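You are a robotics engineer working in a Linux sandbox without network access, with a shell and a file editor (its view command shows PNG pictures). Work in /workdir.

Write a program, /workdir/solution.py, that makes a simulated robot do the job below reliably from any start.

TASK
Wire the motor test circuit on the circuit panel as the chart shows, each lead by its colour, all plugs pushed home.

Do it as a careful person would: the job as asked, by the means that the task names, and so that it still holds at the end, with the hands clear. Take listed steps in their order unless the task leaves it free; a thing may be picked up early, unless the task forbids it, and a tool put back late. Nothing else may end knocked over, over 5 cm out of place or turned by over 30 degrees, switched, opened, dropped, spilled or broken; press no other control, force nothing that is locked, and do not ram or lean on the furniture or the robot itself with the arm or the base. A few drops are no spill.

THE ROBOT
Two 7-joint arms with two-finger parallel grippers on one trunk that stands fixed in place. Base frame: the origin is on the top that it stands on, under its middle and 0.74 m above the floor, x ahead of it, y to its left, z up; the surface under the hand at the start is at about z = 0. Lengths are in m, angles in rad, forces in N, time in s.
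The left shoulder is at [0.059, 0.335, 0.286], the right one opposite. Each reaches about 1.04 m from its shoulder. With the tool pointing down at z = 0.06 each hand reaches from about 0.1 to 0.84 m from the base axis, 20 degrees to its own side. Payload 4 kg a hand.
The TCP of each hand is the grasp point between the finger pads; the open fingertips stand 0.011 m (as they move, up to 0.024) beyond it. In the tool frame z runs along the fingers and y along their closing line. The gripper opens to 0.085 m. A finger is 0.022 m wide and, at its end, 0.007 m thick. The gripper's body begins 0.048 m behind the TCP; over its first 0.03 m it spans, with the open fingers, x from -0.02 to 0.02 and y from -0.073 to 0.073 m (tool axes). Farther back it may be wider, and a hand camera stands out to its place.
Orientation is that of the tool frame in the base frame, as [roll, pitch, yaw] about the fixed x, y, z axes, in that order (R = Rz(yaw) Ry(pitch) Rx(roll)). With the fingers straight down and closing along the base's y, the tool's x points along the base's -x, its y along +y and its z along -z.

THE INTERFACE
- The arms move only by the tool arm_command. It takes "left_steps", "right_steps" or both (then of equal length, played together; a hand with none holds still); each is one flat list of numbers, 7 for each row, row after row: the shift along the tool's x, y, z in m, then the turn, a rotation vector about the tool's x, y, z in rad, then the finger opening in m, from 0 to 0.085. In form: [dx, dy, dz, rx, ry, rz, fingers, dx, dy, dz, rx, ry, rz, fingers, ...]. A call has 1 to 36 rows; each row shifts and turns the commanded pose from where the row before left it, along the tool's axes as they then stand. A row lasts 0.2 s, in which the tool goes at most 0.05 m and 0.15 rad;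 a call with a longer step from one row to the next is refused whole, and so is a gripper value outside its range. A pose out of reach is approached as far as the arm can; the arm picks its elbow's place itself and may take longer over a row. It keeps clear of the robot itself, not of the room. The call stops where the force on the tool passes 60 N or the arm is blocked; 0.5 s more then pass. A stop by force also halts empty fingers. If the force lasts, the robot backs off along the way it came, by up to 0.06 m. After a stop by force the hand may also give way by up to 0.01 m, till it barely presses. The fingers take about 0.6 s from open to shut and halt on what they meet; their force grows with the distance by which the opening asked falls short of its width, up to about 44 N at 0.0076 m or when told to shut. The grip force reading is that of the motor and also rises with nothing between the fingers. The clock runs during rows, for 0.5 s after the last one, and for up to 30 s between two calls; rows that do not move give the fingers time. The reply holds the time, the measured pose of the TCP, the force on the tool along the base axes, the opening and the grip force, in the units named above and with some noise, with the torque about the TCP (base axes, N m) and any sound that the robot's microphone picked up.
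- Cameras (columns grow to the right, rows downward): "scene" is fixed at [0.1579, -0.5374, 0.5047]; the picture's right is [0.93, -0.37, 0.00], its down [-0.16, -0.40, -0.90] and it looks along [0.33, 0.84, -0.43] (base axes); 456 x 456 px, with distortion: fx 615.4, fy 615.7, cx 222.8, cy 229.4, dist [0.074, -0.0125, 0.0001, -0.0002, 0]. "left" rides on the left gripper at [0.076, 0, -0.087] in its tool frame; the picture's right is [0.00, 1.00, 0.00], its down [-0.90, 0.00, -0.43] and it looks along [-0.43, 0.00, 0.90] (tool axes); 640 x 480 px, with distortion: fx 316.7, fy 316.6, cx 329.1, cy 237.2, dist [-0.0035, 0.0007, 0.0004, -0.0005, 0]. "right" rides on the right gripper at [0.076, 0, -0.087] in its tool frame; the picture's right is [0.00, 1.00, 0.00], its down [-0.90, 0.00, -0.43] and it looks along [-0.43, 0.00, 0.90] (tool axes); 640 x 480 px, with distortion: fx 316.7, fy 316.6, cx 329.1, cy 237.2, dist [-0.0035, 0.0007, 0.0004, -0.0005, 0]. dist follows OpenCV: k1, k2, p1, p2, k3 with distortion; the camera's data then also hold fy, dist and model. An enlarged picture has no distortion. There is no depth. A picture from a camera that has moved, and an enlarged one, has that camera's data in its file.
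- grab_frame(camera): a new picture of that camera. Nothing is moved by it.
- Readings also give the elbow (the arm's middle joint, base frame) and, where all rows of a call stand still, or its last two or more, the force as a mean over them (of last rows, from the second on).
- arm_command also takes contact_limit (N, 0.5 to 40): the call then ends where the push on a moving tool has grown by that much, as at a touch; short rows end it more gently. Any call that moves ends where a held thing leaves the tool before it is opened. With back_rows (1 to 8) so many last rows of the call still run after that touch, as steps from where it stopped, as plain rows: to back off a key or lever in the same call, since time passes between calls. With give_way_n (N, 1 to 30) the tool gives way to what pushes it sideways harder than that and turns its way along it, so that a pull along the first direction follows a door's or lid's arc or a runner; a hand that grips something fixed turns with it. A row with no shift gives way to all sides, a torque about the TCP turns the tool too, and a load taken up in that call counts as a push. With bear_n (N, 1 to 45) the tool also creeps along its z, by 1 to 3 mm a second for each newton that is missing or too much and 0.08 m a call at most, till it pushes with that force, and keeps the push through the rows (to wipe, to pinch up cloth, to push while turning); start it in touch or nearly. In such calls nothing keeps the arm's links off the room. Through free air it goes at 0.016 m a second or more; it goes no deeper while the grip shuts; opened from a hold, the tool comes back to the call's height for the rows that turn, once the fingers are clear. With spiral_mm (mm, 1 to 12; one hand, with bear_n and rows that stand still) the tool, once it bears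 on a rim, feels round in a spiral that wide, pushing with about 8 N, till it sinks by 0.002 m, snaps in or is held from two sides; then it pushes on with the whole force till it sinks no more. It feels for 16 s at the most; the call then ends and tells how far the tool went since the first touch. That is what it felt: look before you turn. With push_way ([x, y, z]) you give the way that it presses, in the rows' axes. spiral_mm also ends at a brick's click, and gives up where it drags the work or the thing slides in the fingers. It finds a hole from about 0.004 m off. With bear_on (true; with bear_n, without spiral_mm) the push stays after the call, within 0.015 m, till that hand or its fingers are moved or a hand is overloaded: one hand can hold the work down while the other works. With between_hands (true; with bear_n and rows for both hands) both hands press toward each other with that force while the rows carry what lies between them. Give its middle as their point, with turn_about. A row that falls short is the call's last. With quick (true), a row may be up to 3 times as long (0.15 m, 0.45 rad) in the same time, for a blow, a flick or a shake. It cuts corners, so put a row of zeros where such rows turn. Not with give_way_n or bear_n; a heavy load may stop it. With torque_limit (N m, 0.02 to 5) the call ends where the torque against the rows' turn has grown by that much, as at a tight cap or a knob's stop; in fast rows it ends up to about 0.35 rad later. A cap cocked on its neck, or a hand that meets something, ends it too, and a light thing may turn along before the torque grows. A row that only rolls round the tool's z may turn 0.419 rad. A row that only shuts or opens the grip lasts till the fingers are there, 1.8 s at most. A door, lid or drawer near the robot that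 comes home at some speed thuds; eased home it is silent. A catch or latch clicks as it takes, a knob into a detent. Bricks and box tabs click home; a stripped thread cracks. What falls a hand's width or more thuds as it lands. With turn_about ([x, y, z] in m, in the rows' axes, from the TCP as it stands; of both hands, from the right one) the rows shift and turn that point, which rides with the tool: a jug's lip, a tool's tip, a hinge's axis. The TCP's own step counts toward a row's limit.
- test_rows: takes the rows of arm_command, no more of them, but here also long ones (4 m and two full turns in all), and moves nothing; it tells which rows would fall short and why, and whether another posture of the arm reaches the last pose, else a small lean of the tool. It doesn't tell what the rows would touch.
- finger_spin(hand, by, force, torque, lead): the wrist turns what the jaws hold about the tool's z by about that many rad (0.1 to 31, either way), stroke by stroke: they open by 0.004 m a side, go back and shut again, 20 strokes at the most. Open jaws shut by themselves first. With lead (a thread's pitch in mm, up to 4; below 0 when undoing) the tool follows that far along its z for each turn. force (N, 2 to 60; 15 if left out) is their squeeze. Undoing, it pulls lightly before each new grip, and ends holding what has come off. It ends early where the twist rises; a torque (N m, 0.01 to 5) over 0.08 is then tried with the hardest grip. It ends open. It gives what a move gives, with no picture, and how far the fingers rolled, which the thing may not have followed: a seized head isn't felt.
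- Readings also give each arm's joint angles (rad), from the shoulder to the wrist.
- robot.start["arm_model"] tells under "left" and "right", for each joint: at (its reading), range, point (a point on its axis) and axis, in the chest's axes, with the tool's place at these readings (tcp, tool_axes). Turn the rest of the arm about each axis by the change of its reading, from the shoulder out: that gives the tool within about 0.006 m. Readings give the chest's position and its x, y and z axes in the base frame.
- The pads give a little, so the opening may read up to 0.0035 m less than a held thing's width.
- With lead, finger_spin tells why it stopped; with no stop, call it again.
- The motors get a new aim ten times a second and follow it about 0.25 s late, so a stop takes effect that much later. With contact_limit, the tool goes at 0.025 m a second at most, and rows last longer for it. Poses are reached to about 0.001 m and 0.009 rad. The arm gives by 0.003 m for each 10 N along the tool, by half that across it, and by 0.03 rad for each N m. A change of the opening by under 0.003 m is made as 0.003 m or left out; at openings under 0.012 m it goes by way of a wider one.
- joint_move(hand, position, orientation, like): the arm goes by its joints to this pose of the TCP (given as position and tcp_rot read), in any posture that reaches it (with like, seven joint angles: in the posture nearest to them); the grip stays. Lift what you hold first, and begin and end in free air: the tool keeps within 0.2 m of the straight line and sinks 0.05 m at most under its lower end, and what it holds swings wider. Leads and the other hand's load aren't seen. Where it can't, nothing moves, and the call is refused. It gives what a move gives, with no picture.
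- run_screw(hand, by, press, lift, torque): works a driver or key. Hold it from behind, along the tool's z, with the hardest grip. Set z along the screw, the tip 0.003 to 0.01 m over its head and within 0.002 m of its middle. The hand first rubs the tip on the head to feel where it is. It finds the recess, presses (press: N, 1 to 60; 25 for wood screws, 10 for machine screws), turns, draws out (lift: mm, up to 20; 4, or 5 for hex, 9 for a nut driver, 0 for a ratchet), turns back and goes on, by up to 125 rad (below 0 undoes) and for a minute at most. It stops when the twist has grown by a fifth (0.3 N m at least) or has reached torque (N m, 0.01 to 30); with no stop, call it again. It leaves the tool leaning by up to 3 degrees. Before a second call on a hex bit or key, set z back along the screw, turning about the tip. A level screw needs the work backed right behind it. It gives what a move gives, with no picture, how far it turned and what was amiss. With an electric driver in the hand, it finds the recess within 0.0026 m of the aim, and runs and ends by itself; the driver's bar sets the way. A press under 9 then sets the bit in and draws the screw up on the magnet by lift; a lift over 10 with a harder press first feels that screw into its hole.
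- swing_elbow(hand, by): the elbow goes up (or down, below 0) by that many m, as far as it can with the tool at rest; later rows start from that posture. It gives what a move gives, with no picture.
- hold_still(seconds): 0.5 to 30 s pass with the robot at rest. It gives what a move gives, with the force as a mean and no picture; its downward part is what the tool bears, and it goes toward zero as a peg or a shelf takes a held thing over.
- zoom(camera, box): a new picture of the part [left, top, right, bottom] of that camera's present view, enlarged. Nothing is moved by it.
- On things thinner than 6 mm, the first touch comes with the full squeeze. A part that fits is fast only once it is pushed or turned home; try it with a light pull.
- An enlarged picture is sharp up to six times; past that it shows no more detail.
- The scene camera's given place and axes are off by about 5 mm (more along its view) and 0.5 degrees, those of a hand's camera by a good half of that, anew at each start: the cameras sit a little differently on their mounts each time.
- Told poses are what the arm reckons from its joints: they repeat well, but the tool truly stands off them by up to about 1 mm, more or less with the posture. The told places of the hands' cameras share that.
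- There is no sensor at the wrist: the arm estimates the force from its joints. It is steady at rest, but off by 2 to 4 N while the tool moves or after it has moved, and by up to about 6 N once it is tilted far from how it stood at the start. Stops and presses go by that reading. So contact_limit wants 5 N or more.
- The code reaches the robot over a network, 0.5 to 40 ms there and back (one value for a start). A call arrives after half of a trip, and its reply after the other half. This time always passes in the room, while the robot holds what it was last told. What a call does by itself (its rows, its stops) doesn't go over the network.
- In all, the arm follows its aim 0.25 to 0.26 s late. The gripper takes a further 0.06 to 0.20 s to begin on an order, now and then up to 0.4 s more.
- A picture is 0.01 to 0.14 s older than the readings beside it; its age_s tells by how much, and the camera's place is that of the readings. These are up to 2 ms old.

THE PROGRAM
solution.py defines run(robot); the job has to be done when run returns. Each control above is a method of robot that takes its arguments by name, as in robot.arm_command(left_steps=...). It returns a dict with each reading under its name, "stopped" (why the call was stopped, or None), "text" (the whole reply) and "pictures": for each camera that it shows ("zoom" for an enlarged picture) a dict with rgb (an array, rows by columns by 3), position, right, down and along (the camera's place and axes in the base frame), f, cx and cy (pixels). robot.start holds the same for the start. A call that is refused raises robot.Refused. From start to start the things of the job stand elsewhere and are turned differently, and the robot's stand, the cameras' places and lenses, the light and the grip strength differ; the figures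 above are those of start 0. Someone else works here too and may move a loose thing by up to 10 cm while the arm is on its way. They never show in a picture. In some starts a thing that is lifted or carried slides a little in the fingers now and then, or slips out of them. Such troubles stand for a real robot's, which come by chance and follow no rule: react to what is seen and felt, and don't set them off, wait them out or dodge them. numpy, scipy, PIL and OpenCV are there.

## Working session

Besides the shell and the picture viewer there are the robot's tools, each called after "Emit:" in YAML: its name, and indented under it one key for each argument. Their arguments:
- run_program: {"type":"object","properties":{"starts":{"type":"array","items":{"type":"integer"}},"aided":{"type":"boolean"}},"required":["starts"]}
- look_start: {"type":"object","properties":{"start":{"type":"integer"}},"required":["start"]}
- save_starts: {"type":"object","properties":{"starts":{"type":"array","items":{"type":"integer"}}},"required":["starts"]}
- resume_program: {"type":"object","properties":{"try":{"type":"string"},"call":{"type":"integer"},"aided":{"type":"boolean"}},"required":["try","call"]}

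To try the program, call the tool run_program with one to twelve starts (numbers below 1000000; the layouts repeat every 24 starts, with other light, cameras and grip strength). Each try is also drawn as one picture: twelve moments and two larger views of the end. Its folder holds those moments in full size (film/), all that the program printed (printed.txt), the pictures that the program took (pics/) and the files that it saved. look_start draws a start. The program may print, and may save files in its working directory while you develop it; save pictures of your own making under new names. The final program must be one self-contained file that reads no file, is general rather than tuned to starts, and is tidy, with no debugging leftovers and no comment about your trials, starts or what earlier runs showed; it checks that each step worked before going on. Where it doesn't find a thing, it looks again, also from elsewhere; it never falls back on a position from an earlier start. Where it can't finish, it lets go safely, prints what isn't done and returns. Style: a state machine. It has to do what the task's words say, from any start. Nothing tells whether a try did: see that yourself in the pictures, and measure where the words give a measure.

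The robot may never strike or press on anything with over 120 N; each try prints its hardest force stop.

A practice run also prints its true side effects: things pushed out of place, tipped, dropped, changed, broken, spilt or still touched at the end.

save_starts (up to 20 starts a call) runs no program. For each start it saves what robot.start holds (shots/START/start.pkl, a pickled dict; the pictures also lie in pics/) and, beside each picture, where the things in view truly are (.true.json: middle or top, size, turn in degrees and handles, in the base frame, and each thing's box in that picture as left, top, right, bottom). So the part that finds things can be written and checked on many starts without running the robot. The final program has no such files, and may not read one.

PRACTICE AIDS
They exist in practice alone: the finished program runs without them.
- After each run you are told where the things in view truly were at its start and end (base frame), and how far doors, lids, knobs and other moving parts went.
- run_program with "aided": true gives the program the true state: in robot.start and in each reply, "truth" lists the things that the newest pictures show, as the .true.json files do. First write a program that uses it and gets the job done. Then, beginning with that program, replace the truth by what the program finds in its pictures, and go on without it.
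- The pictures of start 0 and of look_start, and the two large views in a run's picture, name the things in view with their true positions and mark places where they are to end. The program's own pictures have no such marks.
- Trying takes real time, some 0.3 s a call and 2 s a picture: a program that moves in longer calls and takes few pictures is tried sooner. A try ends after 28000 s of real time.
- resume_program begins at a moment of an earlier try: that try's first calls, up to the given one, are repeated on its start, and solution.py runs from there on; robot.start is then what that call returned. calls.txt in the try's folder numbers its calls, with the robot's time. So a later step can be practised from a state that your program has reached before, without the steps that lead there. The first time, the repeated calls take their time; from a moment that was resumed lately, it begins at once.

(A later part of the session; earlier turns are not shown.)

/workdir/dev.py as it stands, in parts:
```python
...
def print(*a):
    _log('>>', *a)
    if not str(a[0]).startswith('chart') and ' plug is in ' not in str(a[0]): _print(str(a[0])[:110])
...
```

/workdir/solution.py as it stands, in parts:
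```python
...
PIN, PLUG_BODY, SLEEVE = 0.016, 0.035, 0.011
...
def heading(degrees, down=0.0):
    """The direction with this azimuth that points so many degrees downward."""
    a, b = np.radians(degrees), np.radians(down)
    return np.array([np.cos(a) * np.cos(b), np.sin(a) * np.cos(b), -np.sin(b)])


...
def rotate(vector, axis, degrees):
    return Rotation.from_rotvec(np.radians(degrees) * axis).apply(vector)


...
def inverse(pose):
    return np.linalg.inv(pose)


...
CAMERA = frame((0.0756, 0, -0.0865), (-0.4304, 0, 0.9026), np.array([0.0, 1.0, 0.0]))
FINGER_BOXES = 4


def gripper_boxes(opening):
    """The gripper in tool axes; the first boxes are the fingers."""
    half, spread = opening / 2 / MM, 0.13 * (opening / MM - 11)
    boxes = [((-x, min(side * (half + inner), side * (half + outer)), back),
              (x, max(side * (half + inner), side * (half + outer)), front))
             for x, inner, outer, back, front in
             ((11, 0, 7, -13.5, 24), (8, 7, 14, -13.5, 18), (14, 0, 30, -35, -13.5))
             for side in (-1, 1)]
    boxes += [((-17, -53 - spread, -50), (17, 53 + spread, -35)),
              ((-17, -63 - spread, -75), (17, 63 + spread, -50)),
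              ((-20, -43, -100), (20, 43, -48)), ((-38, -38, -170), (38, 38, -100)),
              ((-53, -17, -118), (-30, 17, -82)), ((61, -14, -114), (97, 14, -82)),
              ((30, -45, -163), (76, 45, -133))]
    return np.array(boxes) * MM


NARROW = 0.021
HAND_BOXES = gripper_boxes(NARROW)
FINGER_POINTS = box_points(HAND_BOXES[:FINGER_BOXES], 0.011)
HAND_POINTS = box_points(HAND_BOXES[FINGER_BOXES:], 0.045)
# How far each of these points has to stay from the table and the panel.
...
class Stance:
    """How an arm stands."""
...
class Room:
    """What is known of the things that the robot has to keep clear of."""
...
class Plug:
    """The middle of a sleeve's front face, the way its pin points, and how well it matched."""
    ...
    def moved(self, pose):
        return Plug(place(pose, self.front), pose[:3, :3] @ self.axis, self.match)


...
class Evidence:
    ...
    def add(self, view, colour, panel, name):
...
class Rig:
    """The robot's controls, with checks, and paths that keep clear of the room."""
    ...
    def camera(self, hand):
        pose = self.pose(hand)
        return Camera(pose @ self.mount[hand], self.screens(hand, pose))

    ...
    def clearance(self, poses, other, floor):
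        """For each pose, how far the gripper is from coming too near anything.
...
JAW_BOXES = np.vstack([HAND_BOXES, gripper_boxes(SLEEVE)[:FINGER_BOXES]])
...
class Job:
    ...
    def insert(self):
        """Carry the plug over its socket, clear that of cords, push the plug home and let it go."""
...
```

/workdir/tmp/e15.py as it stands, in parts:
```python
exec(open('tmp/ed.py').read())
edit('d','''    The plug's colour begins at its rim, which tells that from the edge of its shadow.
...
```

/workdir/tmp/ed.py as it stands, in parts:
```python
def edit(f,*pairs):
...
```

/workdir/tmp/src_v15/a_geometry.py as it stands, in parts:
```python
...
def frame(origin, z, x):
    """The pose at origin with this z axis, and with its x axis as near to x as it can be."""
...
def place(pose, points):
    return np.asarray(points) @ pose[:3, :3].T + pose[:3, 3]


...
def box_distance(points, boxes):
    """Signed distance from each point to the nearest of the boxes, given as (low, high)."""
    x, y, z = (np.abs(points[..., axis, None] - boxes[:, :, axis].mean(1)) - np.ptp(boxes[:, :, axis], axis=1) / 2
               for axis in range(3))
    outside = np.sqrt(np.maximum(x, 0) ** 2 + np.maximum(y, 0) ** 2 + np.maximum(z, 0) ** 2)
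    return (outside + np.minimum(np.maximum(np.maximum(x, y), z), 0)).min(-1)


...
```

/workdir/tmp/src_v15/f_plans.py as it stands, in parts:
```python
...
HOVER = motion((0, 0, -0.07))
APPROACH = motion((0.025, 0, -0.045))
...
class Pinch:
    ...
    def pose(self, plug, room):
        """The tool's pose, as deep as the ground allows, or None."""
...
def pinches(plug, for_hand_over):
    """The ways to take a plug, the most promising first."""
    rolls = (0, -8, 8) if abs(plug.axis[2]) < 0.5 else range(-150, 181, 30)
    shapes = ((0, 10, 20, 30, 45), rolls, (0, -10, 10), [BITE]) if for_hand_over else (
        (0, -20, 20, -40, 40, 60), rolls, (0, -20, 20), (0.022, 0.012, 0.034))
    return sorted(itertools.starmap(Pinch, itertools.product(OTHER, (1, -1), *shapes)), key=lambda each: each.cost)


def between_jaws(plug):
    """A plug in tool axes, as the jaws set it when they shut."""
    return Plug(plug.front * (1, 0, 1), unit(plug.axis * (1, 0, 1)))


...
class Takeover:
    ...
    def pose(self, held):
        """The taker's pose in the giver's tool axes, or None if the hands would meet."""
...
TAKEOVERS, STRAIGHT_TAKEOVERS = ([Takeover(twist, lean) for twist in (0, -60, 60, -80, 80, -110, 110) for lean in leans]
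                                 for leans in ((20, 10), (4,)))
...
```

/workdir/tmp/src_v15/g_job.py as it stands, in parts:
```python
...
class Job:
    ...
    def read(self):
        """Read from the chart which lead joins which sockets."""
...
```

View /workdir/tmp/a.png

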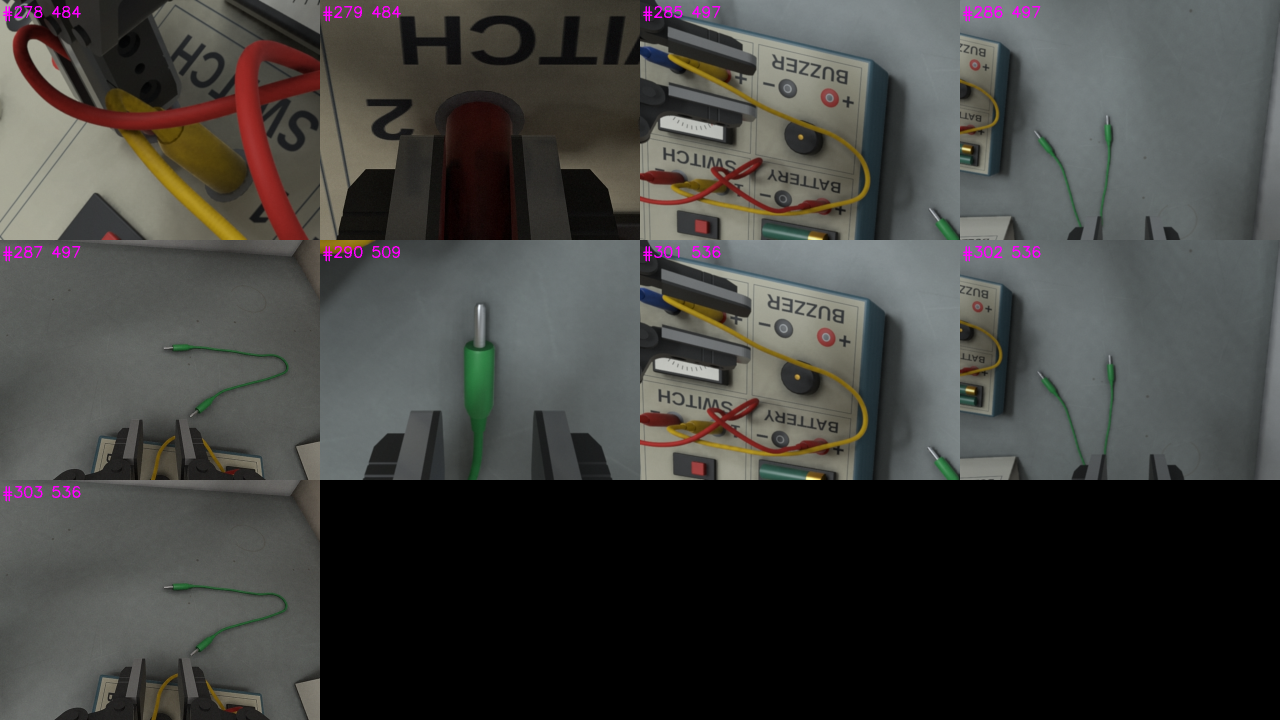

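```bash
cd /workdir; export OMP_NUM_THREADS=1 OPENBLAS_NUM_THREADS=1; sed -n 222,400p src/e_rig.py; sed -n 278,300p runs/060_start478/calls.txt | tr '\n' ';'
```

```text
        With top, a direction, the picture's top should lie that way. Tells whether it got there.
        """
        middle, stance, other = points.mean(0), self.stance(hand), self.stance(OTHER[hand])
        ways = frame(middle, sight, heading(0))[:3, :3]
        options = []
        for (side, off), scale, spin in itertools.product(
                [(0, 0), *itertools.product(range(0, 360, 60), (15, 30))], (1, 0.85, 1.2), range(0, 360, 30)):
            along = ways @ heading(side, off - 90)
            camera = frame(middle - scale * distance * along, along, ways @ heading(spin))
            pose = camera @ motion(turn=(-0.28, 0, 0)) @ inverse(CAMERA)
            way, turn = gap(stance.pose, pose)
            cost = off / 60 + abs(scale - 1) + way + 0.15 * turn
            options.append((cost + (0 if top is None else angle_between(pose[:3, 0], top) / 60), pose))
        costs, poses = map(np.array, zip(*options))
        fit = self.arms[hand].within_reach(poses)
        fit[fit] = self.clearance(poses[fit], other, 0.11) > 0 if fit.any() else False
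        queue, rolling = sorted((cost, index, False) for index, cost in enumerate(costs) if fit[index]), set()
        for _ in range(400):
            if not queue:
                break
            cost, index, rated = heapq.heappop(queue)
            if not rated:
                shown = Camera(poses[index] @ CAMERA, self.screens(hand, poses[index])).shows(points).mean()
                if shown > 0.4:
                    heapq.heappush(queue, (cost + 6 * (1 - shown), index, True))
            elif found := self.route(stance, poses[index], other):
                if Arm.roll(found[1].joints) < max(Arm.roll(stance.joints), 1.3) or index in rolling:
                    return self.attempt(hand, found[0])
                rolling.add(index)
                heapq.heappush(queue, (cost + 0.5, index, True))
        return False

    def resting_places(self, hand):
        """Free poses for an idle hand, with its tool pointing about down."""
        side = self.arms[hand].points[1][1]
        poses = np.array([
            frame((x, side * share, z), heading(0, 90 - tilt), heading(yaw, 1))
            for x, share, z, tilt, yaw in itertools.product(
                (0.2, 0.28, 0.36, 0.44, 0.52), (0.4, 0.8, 1.0, 1.3, 1.6), (0.22, 0.32, 0.42), (-15, 0),
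                range(0, 360, 90))])
        poses = poses[self.arms[hand].within_reach(poses)]
        return poses[self.clearance(poses, self.stance(OTHER[hand]), 0.11) > 0]

    def way_out(self, hand, point, suits=bool, tries=120):
        """The path that takes an idle hand well away from a point to a stance that suits, and that stance; or None."""
        stance, other = self.stance(hand), self.stance(OTHER[hand])
        for pose in sorted(self.resting_places(hand), key=lambda pose: gap(stance.pose, pose) @ np.array([0.2, 0.03])
                           - min(np.linalg.norm((pose[:3, 3] - point) * (1, 1, 0.4)), 0.45))[:tries]:
            if (found := self.route(stance, pose, other)) and suits(found[1]):
                return found
        return None

    def make_room(self, hand, point):
        """Take an idle hand away from a point."""
        if found := self.way_out(hand, point) or self.wriggle(hand) and self.way_out(hand, point):
            self.attempt(hand, found[0])

    def wriggle(self, hand):
        """Bring an arm out of a corner to an easy posture, by small shifts and turns; tells whether it did."""
        other, order, seen = self.stance(OTHER[hand]), itertools.count(1), set()
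        queue = [(0, 0, [], self.stance(hand))]
        while queue and len(seen) < 2500:
            _, _, path, start = heapq.heappop(queue)
            if Arm.strain(start.joints) < 1:
                return bool(path) and self.attempt(hand, path)
            for way in np.vstack([np.eye(3), -np.eye(3)]):
                turn = motion(turn=0.3 * way @ start.pose[:3, :3])
                for target in (shifted(start.pose, 0.05 * way), start.pose @ turn):
                    key = tuple(np.round(target[:3, [0, 2, 3]] / (0.5, 0.25, 0.04)).ravel())
                    steps = sweep(start.pose, target, 0.03)
                    if key not in seen and (end := self.trace(start, steps, other, 0.1)):
                        seen.add(key)
                        cost = Arm.strain(end.joints) + 0.01 * len(path + steps)
                        heapq.heappush(queue, (cost, next(order), path + steps, end))
        return False

    def rise(self, hand):
        """Lift a hand straight up out of the reach of cords, if there is room."""
        stance = self.stance(hand)
        path = sweep(stance.pose, shifted(stance.pose, (0.23 - stance.pose[2, 3]) * UP), 0.025)
        if stance.pose[2, 3] < 0.22 and self.trace(stance, path, self.stance(OTHER[hand])):
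            self.play(hand, path)

    def duck(self, hand):
        """Lower a hand whose arm stands close under the shelf, and draw it in."""
        stance, other = self.stance(hand), self.stance(OTHER[hand])
        if self.link_clearance(stance.skeleton[None], None) < 0:
            for back in (0.08, 0.05, 0.11):
                path = sweep(stance.pose, shifted(stance.pose, (-back, 0, min(0.21 - stance.pose[2, 3], -0.02))), 0.02)
                if self.trace(stance, path, other):
                    self.play(hand, path)
                    return

    def back_off(self, hand):
        """Draw a hand back from whatever it is near, and up."""
        for _ in range(2):
            stance, other = self.stance(hand), self.stance(OTHER[hand])
            back, height = -stance.pose[:3, 2], stance.pose[2, 3]
            if height > 0.145 and np.linalg.norm(stance.pose[:3, 3] - other.pose[:3, 3]) > 0.12:
                return
            rise = max(0.16 - height, 0.04)
            for shift in (rise * back, rise * UP, rise * UP + 0.05 * heading(0), rise * UP - 0.05 * heading(0)):
                poses = sweep(stance.pose, shifted(stance.pose, shift), 0.02)
                if self.trace(stance, poses, other):
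                    self.play(hand, poses)
                    break

    def clearance(self, poses, other, floor):
        """For each pose, how far the gripper is from coming too near anything.

        It has to stay floor above the table; with no floor it may all but touch the
        table, the panel and the other gripper.
        """
        poses = np.array(poses)
        points = np.vstack([FINGER_POINTS, HAND_POINTS]) @ poses[:, :3, :3].transpose(0, 2, 1)
        points += poses[:, None, :3, 3]
        free = np.minimum(self.room.side_distance(points) - np.minimum(MARGINS + 0.008, 0.014),
                          self.room.ground_distance(points) - MARGINS)
        for arm in self.arms.values():
            free = np.minimum(free, segment_distance(points, arm.points[1] * (1, 1, 0), arm.points[1]) - 0.08)
        if floor:
            free = np.minimum(free, points[..., 2] - floor)
        free = free.min(1)
        if other is not None:
            near = np.linalg.norm(poses[:, None, :3, 3] - other.skeleton, axis=-1).min(1) < 0.36
            if near.any():
                points = points[near]
                links = cdist(points.reshape(-1, 3), other.skeleton) - LINK_RADII - 0.015
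                body = box_distance(place(inverse(other.pose), points), HAND_BOXES[FINGER_BOXES:])
                free[near] = np.min([free[near], links.reshape(len(points), -1).min(1),
                                     body.min(1) - (0.02 if floor else 0.002)], axis=0)
        return free

    def link_clearance(self, skeletons, other):
        """For each skeleton, how far the arm is from coming too near anything."""
        links = skeletons[:, 2:]
        free = np.minimum(self.room.side_distance(links), self.room.ground_distance(links)) - self.caution
        if other is not None:
            reach = np.linalg.norm(links[:, :, None] - other.skeleton, axis=-1) - LINK_RADII
            body = box_distance(place(inverse(other.pose), links), HAND_BOXES)
            free = np.min([free, reach.min(-1) - 0.015, body - 0.012], axis=0)
        return (free - LINK_RADII[2:]).min(1)

    def trace(self, stance, poses, other, floor=None):
        """How the arm stands after these poses, or None if it can't follow them safely."""
        arm = self.arms[stance.hand]
        if not arm.within_reach(np.array(poses[1:] or poses)).all():
            return None
        if too_near(self.clearance([stance.pose, *poses], other, floor)):
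            return None
        if not (followed := arm.follow(stance.joints, poses)):
            return None
        joints, skeletons = followed
        if arm.is_flipped(joints) and not arm.is_flipped(stance.joints):
            return None
        if too_near(self.link_clearance(np.concatenate([stance.skeleton[None], skeletons]), other)):
            return None
        return Stance(stance.hand, joints, poses[-1], skeletons[-1])

    def route(self, stance, target, other, leash=None):
        """A path through free air and the stance at its end, or None.

        With a leash, a point and a length, the tool stays so near to that point.
        """
        start = stance.pose
        floor = min(0.11, start[2, 3] - 0.05, target[2, 3] - 0.05)
        if not self.arms[stance.hand].within_reach(target) or self.clearance([target], other, floor) < 0:
            return None
        outward = unit((start[:3, 3] + target[:3, 3] - 2 * self.arms[stance.hand].points[1]) * (1, 1, 0))
        aside = unit(self.arms[stance.hand].points[1] * (0, 1, 0))
        detours = (0 * UP, 0.08 * UP, 0.05 * UP + 0.08 * outward, 0.05 * UP - 0.08 * outward,
                   0.05 * UP - 0.1 * aside, 0.05 * UP + 0.1 * aside)
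        for long_way in (False, True):
            rough = sweep(start, target, 0.04, long_way)[::-3][::-1]
            ending = self.arms[stance.hand].follow(stance.joints, rough, strict=False)
            if not ending or self.link_clearance(ending[1][-1:], other) < -0.005:
                continue
            for detour in detours:
                poses = sweep(start, target, 0.032 if detour.any() else 0.04, long_way)
278 484.3 s zoom;279 484.3 s zoom;280 485.9 s arm_command;281 487.8 s arm_command;282 489.3 s arm_command;283 492.4 s arm_command;284 496.9 s arm_command;285 496.9 s zoom;286 497.0 s zoom;287 497.1 s zoom;288 505.4 s arm_command;289 509.1 s arm_command;290 509.1 s zoom;291 511.9 s arm_command;292 512.8 s arm_command;293 514.9 s arm_command;294 516.4 s arm_command;295 517.3 s arm_command;296 521.0 s joint_move;297 523.1 s swing_elbow;298 531.0 s arm_command;299 535.0 s arm_command;300 536.0 s arm_command;
```

```bash
cd /workdir; export OMP_NUM_THREADS=1 OPENBLAS_NUM_THREADS=1; grep -n "def box_distance" -A10 src/a_geometry.py; cat > tmp/e16.py <<'EOF'
exec(open('tmp/ed.py').read())
edit('b','''FINGER_BOXES = 4
''','''FINGER_BOXES, JAW_BOXES = 4, 8
''','''    """The gripper in tool axes; the first boxes are the fingers."""
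''','''    """The gripper in tool axes: the fingers, the rest of the jaws, and the body with the camera."""
''')
edit('e','''                free[near] = np.min([free[near], links.reshape(len(points), -1).min(1),
                                     body.min(1) - (0.02 if floor else 0.002)], axis=0)
''','''                fingers = (place(other.pose, FINGER_POINTS) - poses[near, None, :3, 3]) @ poses[near, :3, :3]
                free[near] = np.min([free[near], links.reshape(len(points), -1).min(1),
                                     body.min(1) - (0.02 if floor else 0.002),
                                     box_distance(fingers, HAND_BOXES[JAW_BOXES:]).min(1) - 0.008], axis=0)
''')
EOF
python tmp/e16.py; awk 'length>120' src/*.py; ./build.sh; cat > tmp/q7.py <<'EOF'
import sys,pickle,time,glob,importlib.util,numpy as np
def load(path):
    spec=importlib.util.spec_from_file_location('m'+str(abs(hash(path))),path); m=importlib.util.module_from_spec(spec); sys.modules[spec.name]=m; spec.loader.exec_module(m); return m
start=pickle.load(open(sorted(glob.glob('/workdir/shots/*/start.pkl'))[0],'rb'))
class R: pass
R.start=start
for path in ('/workdir/tmp/final_v15.py','/workdir/solution.py'):
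    S=load(path); rig=S.Rig(R,S.Room())
    right=S.frame((0.291,0.308,0.17),np.array([0.16,0.76,-0.63]),np.array([-0.03,0.64,0.77]))
    sk=np.linspace([0.059,-0.335,0.286],right[:3,3]-0.15*right[:3,2],18)
    other=S.Stance('right',None,right,sk)
    poses=[S.frame((0.373,0.389,z),np.array([0,0.01,-1.]),np.array([-0.82,-0.58,0])) for z in np.arange(0.155,0.02,-0.015)]
    t=time.time()
    for _ in range(100): c=rig.clearance(poses,other,None)
    print(len(S.FINGER_POINTS),len(S.HAND_POINTS),(c*1e3).round(),'%.2f ms'%((time.time()-t)*10))
print(S.HAND_BOXES[S.JAW_BOXES:]*1e3)
EOF
python tmp/q7.py; sed -n 448,500p src/g_job.py
```

```text
128:def box_distance(points, boxes):
129-    """Signed distance from each point to the nearest of the boxes, given as (low, high)."""
130-    x, y, z = (np.abs(points[..., axis, None] - boxes[:, :, axis].mean(1)) - np.ptp(boxes[:, :, axis], axis=1) / 2
131-               for axis in range(3))
132-    outside = np.sqrt(np.maximum(x, 0) ** 2 + np.maximum(y, 0) ** 2 + np.maximum(z, 0) ** 2)
133-    return (outside + np.minimum(np.maximum(np.maximum(x, y), z), 0)).min(-1)
134-
135-
136-def segment_distance(points, a, b):
137-    share = np.clip((points - a) @ (b - a) / ((b - a) @ (b - a)), 0, 1)
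138-    return np.linalg.norm(points - a - share[..., None] * (b - a), axis=-1)
2763 lines
88 116 [30. 31. 20. 13. 19. 13.  8. 12.  8. -5.] 0.91 ms
    def takeover_grip(self, twist, plug):
        """The taker's path to just behind the held plug, and a grip with which it reaches the socket; or None."""
        rig, errand, giver = self.rig, self.errand, self.rig.stance(self.holder)
        taker = rig.stance(OTHER[self.holder])
        for lean in (20, 18, 15, 10, 4):
            if (grip := Takeover(twist, lean).pose(self.held)) is not None:
                grip = shifted(giver.pose @ grip, plug.front - place(giver.pose, self.held.front))
                path = chain(taker.pose, grip @ APPROACH, grip @ motion((0.004, 0, -0.012)), pace=0.02)
                taking, held = rig.trace(taker, path + [grip], giver), between_jaws(plug.moved(inverse(grip)))
                if taking and self.planner.insertion(taking, held, errand.socket, self.standing, None,
                                                     self.leash(errand.colour)):
                    return path, grip
        return None

    def hand_over(self):
        """Pass the plug to the other hand, which takes it from behind."""
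        rig, errand, giver, taker = self.rig, self.errand, self.holder, OTHER[self.holder]
        twists = []
        if self.leash(errand.colour):
            rig.rise(taker)
        for attempt in range(4):
            takeovers = [each for each in TAKEOVERS + STRAIGHT_TAKEOVERS if each.twist not in twists]
            meeting = self.with_room(giver, rig.pose(giver)[:3, 3], lambda arm, other: self.planner.meeting(
                arm, self.held, other, errand.socket, self.standing, self.leash(errand.colour), takeovers))
            if not meeting:
                raise Trouble("the hands cannot meet")
            rig.move(giver, meeting.path)
            self.check_hold()
            if not rig.go(taker, rig.pose(giver) @ meeting.takeover.pose(self.held) @ APPROACH):
                continue
            if not (plug := self.measure_held(taker, attempt > 0)):
                twists.append(meeting.takeover.twist)
            elif found := self.takeover_grip(meeting.takeover.twist, plug):
                break
            rig.back_off(taker)
        else:
            raise Trouble(f"the {errand.colour} plug is not offered well")
        path, grip = found
        rig.move(taker, path)
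        rig.line(taker, grip, 0.004, contact_limit=9)
        rig.trim(taker, grip)
        held = between_jaws(plug.moved(inverse(rig.pose(taker))))
        rig.grip(taker, 0)
        if not 0.007 < rig.width(taker) < 0.0135:
            raise Trouble(f"the {taker} hand missed the plug")
        self.holder, self.held = taker, held
        rig.grip(giver, NARROW)
        rig.line(giver, rig.pose(giver) @ HOVER, 0.02)
        self.check_hold()
        self.failed.pop()
        return self.insert

    def insert(self):Traceback (most recent call last):
  File "/workdir/tmp/q7.py", line 14, in <module>
    for _ in range(100): c=rig.clearance(poses,other,None)
                           ~~~~~~~~~~~~~^^^^^^^^^^^^^^^^^^
  File "/workdir/solution.py", line 1542, in clearance
    box_distance(fingers, HAND_BOXES[JAW_BOXES:]).min(1) - 0.008], axis=0)
                          ~~~~~~~~~~^^^^^^^^^^^^
TypeError: only integer scalar arrays can be converted to a scalar index
```

```bash
cd /workdir; export OMP_NUM_THREADS=1 OPENBLAS_NUM_THREADS=1; grep -n "JAW_BOXES\|BODY_BOXES" src/*.py; cat > tmp/e17.py <<'EOF'
exec(open('tmp/ed.py').read())
edit('b','''FINGER_BOXES, JAW_BOXES = 4, 8
''','''FINGER_BOXES = 4
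''','''    """The gripper in tool axes: the fingers, the rest of the jaws, and the body with the camera."""
''','''    """The gripper in tool axes; the first boxes are the fingers, the last five the body and the camera."""
''','''HAND_BOXES = gripper_boxes(NARROW)
''','''HAND_BOXES = gripper_boxes(NARROW)
BODY_BOXES = HAND_BOXES[-5:]
''')
edit('e','''HAND_BOXES[JAW_BOXES:]''','''BODY_BOXES''')
EOF
python tmp/e17.py; awk 'length>120' src/*.py; ./build.sh; sed -i 's/S.HAND_BOXES\[S.JAW_BOXES:\]/S.BODY_BOXES/' tmp/q7.py; python tmp/q7.py; diff tmp/final_v15.py solution.py; grep -n "def meeting" -B32 -A50 src/f_plans.py | sed -n 1,110p; grep -n "class Takeover" -A26 src/f_plans.py; grep -n "TAKEOVERS =" -A2 src/f_plans.py
```

```text
src/b_arm.py:4:FINGER_BOXES, JAW_BOXES = 4, 8
src/e_rig.py:354:                                     box_distance(fingers, HAND_BOXES[JAW_BOXES:]).min(1) - 0.008], axis=0)
src/f_plans.py:11:JAW_BOXES = np.vstack([HAND_BOXES, gripper_boxes(SLEEVE)[:FINGER_BOXES]])
src/f_plans.py:12:JAW_POINTS = box_points(JAW_BOXES[[0, 1, 2, 3, -4, -3]], 0.004)
src/f_plans.py:97:            if box_distance(place(pose, JAW_POINTS), JAW_BOXES).min() > 1.8 * MM:
2764 lines
88 116 [30. 31. 20. 13. 19. 13.  8. 12.  8. -5.] 0.95 ms
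88 116 [ 30.  29.  17.   5.  -5. -11. -16. -10.  -4.  -5.] 1.09 ms
[[[ -20.  -43. -100.]
  [  20.   43.  -48.]]

 [[ -38.  -38. -170.]
  [  38.   38. -100.]]

 [[ -53.  -17. -118.]
  [ -30.   17.  -82.]]

 [[  61.  -14. -114.]
  [  97.   14.  -82.]]

 [[  30.  -45. -163.]
  [  76.   45. -133.]]]
199c199
<     """The gripper in tool axes; the first boxes are the fingers."""
---
>     """The gripper in tool axes; the first boxes are the fingers, the last five the body and the camera."""
215a216
> BODY_BOXES = HAND_BOXES[-5:]
1538a1540
>                 fingers = (place(other.pose, FINGER_POINTS) - poses[near, None, :3, 3]) @ poses[near, :3, :3]
1540c1542,1543
<                                      body.min(1) - (0.02 if floor else 0.002)], axis=0)
---
>                                      body.min(1) - (0.02 if floor else 0.002),
>                                      box_distance(fingers, BODY_BOXES).min(1) - 0.008], axis=0)
198-        rest of the lead if that still lies beside the panel, and not wind round the hand.
199-        """
200-        def cost(camera):
201-            top = self.upright(held, socket, 0.075, camera)
202-            return (abs(camera - best) + 20 * (round(camera - best) % 30 > 0)
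203-                    + 3 * (max(winding([top], leash[0]) - 95, 0) if leash else 0)
204-                    + 500 * sum(angle_between(heading(camera), heading(old)) < 45 for old in tried))
205-
206-        outward = (0 if leash else -1, np.sign(SOCKETS[socket][1]), 0)
207-        best, wound = azimuth(-self.room.panel[:3, :3] @ outward), None
208-        for camera in sorted(best + np.arange(-165, 181, 15), key=cost):
209-            top, home = (self.upright(held, socket, height, camera) for height in (0.075, 0))
210-            if not self.rig.arms[stance.hand].within_reach(home) or plug_clearance([home], seated) < 0.002:
211-                continue
212-            found = self.rig.route(stance, top, other, leash)
213-            if found and self.rig.trace(found[1], chain(top, home, home @ HOVER), other):
214-                if not leash or winding([stance.pose, *found[0]], leash[0]) < 185:
215-                    return found[0], camera
216-                wound = wound or (found[0], camera)
217-        return wound
218-
219-    def stroke(self, held, socket, camera, way, distance, seated):
220-        """The poses that draw the pin that way over a socket, just clear of the face, from before a cord on."""
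221-        poses, low = [], self.upright(held, socket, PIN + 0.0014, camera)
222-        for reach in np.arange(distance - 0.0055, 0.026, 0.002):
223-            pose, pin = shifted(low, reach * way), self.room.socket(socket) + reach * way + 0.007 * UP
224-            if (self.room.ground_distance(pin[None])[0] < 0.004 or plug_clearance([pose], seated) < MM
225-                    or any(np.linalg.norm(pin - plug.front) < 0.016 for plug in seated)):
226-                break
227-            poses.append(pose)
228-        return poses
229-
230:    def meeting_frames(self, giver):
231-        """Plug frames for a handover, with x toward the taker's camera, and their costs."""
232-        edge = place(self.room.panel, (-PANEL_HALF[0], 0, 0))[1]
233-        sign = 1 if giver == "left" else -1
234-        x, y, z, turn, pitch, roll = np.array(list(itertools.product(
235-            (0.28, 0.32, 0.36, 0.40, 0.44), np.arange(-0.24, 0.121, 0.04), (0.17, 0.21),
236-            (-45, -20, 0, 20, 45), (10, 25, 40), (-45, -22, 0, 22, 45)))).T
237-        frames = np.tile(np.eye(4), (len(x), 1, 1))
238-        angles = np.column_stack([90 * sign + turn, 90 + pitch, 180 + roll])
239-        frames[:, :3, :3] = Rotation.from_euler("ZYZ", angles, degrees=True).as_matrix()
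240-        frames[:, :3, 3] = np.column_stack([x, edge + y, z])
241-        costs = (4 * np.abs(x - 0.36) + 2.5 * np.abs(y - 0.12) + 4 * (z - 0.17) + np.abs(turn) / 100
242-                 + np.abs(pitch - 25) / 100 + np.abs(roll) / 200)
243-        return frames, costs
244-
245:    def meeting(self, giver, held, taker, socket, seated, leash, takeovers=TAKEOVERS):
246-        """A handover, from the stances giver and taker, after which the plug can go into its socket."""
247-        rig, options = self.rig, []
248-        frames, costs = self.meeting_frames(giver.hand)
249-        costs += 0.15 * np.random.default_rng(0).random(len(costs))
250-        if leash:
251-            costs[np.linalg.norm(frames[:, :3, 3] - leash[0], axis=1) > leash[1]] = np.inf
252-        for takeover in takeovers:
253-            if (grip := takeover.pose(held)) is None:
254-                continue
255-            gives = frames @ inverse(takeover.plug_frame(held))
256-            total, fit = costs + takeover.cost, np.isfinite(costs)
257-            for hand, poses in ((giver.hand, gives), (giver.hand, gives @ HOVER),
258-                                (taker.hand, gives @ grip), (taker.hand, gives @ grip @ APPROACH)):
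259-                wrists = poses[:, :3, 3] - 0.31 * poses[:, :3, 2]
260-                fit &= rig.arms[hand].within_reach(poses) & (self.room.side_distance(wrists) > 0.07)
261-                fit &= poses[:, 2, 2] < -0.25
262-                total += np.maximum(poses[:, 2, 2] + 0.65, 0)
263-            best = np.flatnonzero(fit)[np.argsort(total[fit])][:400]
264-            for rank, index in enumerate(best[np.unique(np.geomspace(1, len(best), 24).astype(int) - 1)]
265-                                         if len(best) else []):
266-                options.append((total[index] + 0.03 * rank, gives[index], grip, takeover))
267-        for _, give, grip, takeover in sorted(options, key=lambda option: option[0])[:60]:
268-            take = give @ grip
269-            if rig.clearance([give, take], None, 0.1).min() < 0:
270-                continue
271-            path, giving = rig.route(giver, give, taker, leash) or (None, None)
272-            near = giving and rig.route(taker, take @ APPROACH, giving)
273-            taking = near and rig.trace(near[1], chain(take @ APPROACH, take), giving)
274-            gone = taking and rig.trace(giving, chain(give, give @ HOVER), taking)
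275-            if gone and self.insertion(taking, held.moved(inverse(grip)), socket, seated, gone, leash):
276-                return Meeting(path, takeover)
277-        return None
278-
279-    def laying(self, stance, held, other, others, leash, avoid):
280-        """The path to over a free place where a held plug is easy to take, and the pose that lays it there."""
281-        rig = self.rig
282-        edge = place(self.room.panel, (-PANEL_HALF[0], 0, 0))[1]
283-        now, options = held.moved(stance.pose), []
284-        for x, y, yaw in itertools.product(np.arange(0.24, 0.47, 0.03), edge + np.arange(0.05, 0.25, 0.03),
285-                                           range(0, 360, 30)):
286-            plug = Plug(np.array([x, y, SLEEVE / 2 + MM]), heading(yaw))
287-            if leash and np.linalg.norm(plug.at(PLUG_BODY) - leash[0]) > leash[1] - 0.02:
288-                continue
289-            away = unit((plug.front - leash[0]) * (1, 1, 0)) if leash else heading(135)
290-            space = min([np.linalg.norm(plug.middle - each.middle) for each in [*others, *avoid]] + [0.07])
291-            options.append((angle_between(plug.axis, away) / 120 + angle_between(plug.axis, now.axis) / 300
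292-                            + 3 * abs(x - 0.36) + 2 * abs(y - edge - 0.14) - 25 * space, plug))
293-        options = [plug for _, plug in sorted(options, key=lambda option: option[0]) if self.is_handy(plug)][:40]
294-        poses = []
295-        for pitch, plug, side in itertools.product((0, 15, 30, 50, 75), options, (1, -1)):
76:class Takeover:
77-    """A way to take a held plug from behind.
78-
79-    The taker's camera is twisted round the plug, away from the giver, and its tool leans
80-    against the plug, by so many degrees.
81-    """
82-    twist: float
83-    lean: float
84-
85-    @property
86-    def cost(self):
87-        return 0.3 * bool(self.twist) + abs(self.twist) / 400 + abs(self.lean - 20) / 50
88-
89-    def plug_frame(self, held):
90-        return frame(held.front, held.axis, rotate(across(-UP, held.axis), held.axis, self.twist))
91-
92-    def pose(self, held):
93-        """The taker's pose in the giver's tool axes, or None if the hands would meet."""
94-        grip = self.plug_frame(held) @ motion(turn=(0, -np.radians(self.lean), 0)) @ motion(-FINGERTIP * UP)
95-        for stick_out in np.arange(11.5, 16.6, 0.5) * MM:
96-            pose = shifted(grip, -stick_out * held.axis)
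97-            if box_distance(place(pose, JAW_POINTS), JAW_BOXES).min() > 1.8 * MM:
98-                gaps = [box_distance(place(each, BODY_POINTS), HAND_BOXES).min() for each in (pose, pose @ APPROACH)]
99-                return pose if min(gaps) > 0.008 else None
100-        return None
101-
102-
103:TAKEOVERS, STRAIGHT_TAKEOVERS = ([Takeover(twist, lean) for twist in (0, -60, 60, -80, 80, -110, 110) for lean in leans]
104-                                 for leans in ((20, 10), (4,)))
105-
```

```bash
cd /workdir; export OMP_NUM_THREADS=1 OPENBLAS_NUM_THREADS=1; sed -n 1,75p src/f_plans.py | grep -n "class Pinch" -A50; cat > tmp/q8.py <<'EOF'
import sys; sys.path.insert(0,'/workdir')
from solution import *
import solution as S
room=Room(); plug=Plug(np.array([0.36,0.4,SLEEVE/2]),heading(0)); worst=[]; seen=set()
for pinch in pinches(plug,True):
    g=pinch.pose(plug,room)
    if g is None: continue
    for turn in (-25,-12,0,12,25):
        held=between_jaws(plug.moved(inverse(g))); held=Plug(held.front,rotate(held.axis,np.array([0,1.,0]),turn))
        key=tuple(np.r_[held.front*300,held.axis*8].round())
        if key in seen: continue
        seen.add(key)
        for t in TAKEOVERS+STRAIGHT_TAKEOVERS:
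            p=t.pose(held)
            if p is None: continue
            rel=[p,p@APPROACH,inverse(HOVER)@p]
            worst.append(min(box_distance(place(m,FINGER_POINTS),BODY_BOXES).min() for q in rel for m in (q,inverse(q))))
w=np.array(worst)*1e3; print(len(w),np.percentile(w,[0,1,5,50]).round(1))
EOF
python tmp/q8.py; python -m pyflakes solution.py 2>&1 | head
```

```text
30:class Pinch:
31-    """A way to take a lying plug from above.
32-
33-    side is 1 with the camera over the pin and -1 with it over the cord. The tool leans toward
34-    the cord, rolls round the plug and is skewed against it by so many degrees, and its pads
35-    reach as far as bite behind the sleeve's front face.
36-    """
37-    hand: str
38-    side: int
39-    lean: float
40-    roll: float
41-    skew: float
42-    bite: float
43-
44-    @property
45-    def cost(self):
46-        return (0.8 * (self.hand == "right") + 0.35 * (self.side < 0) + abs(self.lean) / 40
47-                + min(abs(self.roll) / 20, 0.6) + abs(self.skew) / 25 + 30 * max(self.bite - 0.022, 0))
48-
49-    def pose(self, plug, room):
50-        """The tool's pose, as deep as the ground allows, or None."""
51-        over = rotate(across(UP, plug.axis), plug.axis, self.roll)
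52-        axis, lean = rotate(plug.axis, over, self.skew), np.radians(self.lean)
53-        down, onward = np.sin(lean) * axis - np.cos(lean) * over, np.cos(lean) * axis + np.sin(lean) * over
54-        tip = plug.at(self.bite) + 0.011 * onward if lean >= 0 else plug.at(self.bite - 0.022) - 0.011 * onward
55-        for depth in np.arange(5, 1.9, -0.25) * MM:
56-            pose = frame(tip + (depth / np.cos(lean) - FINGERTIP) * down, down, self.side * onward)
57-            if room.ground_distance(place(pose, FINGER_POINTS)).min() > (0.8 if self.roll else 1.4) * MM:
58-                return pose
59-        return None
60-
61-
62-def pinches(plug, for_hand_over):
63-    """The ways to take a plug, the most promising first."""
64-    rolls = (0, -8, 8) if abs(plug.axis[2]) < 0.5 else range(-150, 181, 30)
65-    shapes = ((0, 10, 20, 30, 45), rolls, (0, -10, 10), [BITE]) if for_hand_over else (
66-        (0, -20, 20, -40, 40, 60), rolls, (0, -20, 20), (0.022, 0.012, 0.034))
67-    return sorted(itertools.starmap(Pinch, itertools.product(OTHER, (1, -1), *shapes)), key=lambda each: each.cost)
68-
69-
70-def between_jaws(plug):
71-    """A plug in tool axes, as the jaws set it when they shut."""
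72-    return Plug(plug.front * (1, 0, 1), unit(plug.axis * (1, 0, 1)))
73-
74-
75-@dataclass(frozen=True)
551 [21.9 23.6 30.5 43.2]
python3.13: No module named pyflakes
```

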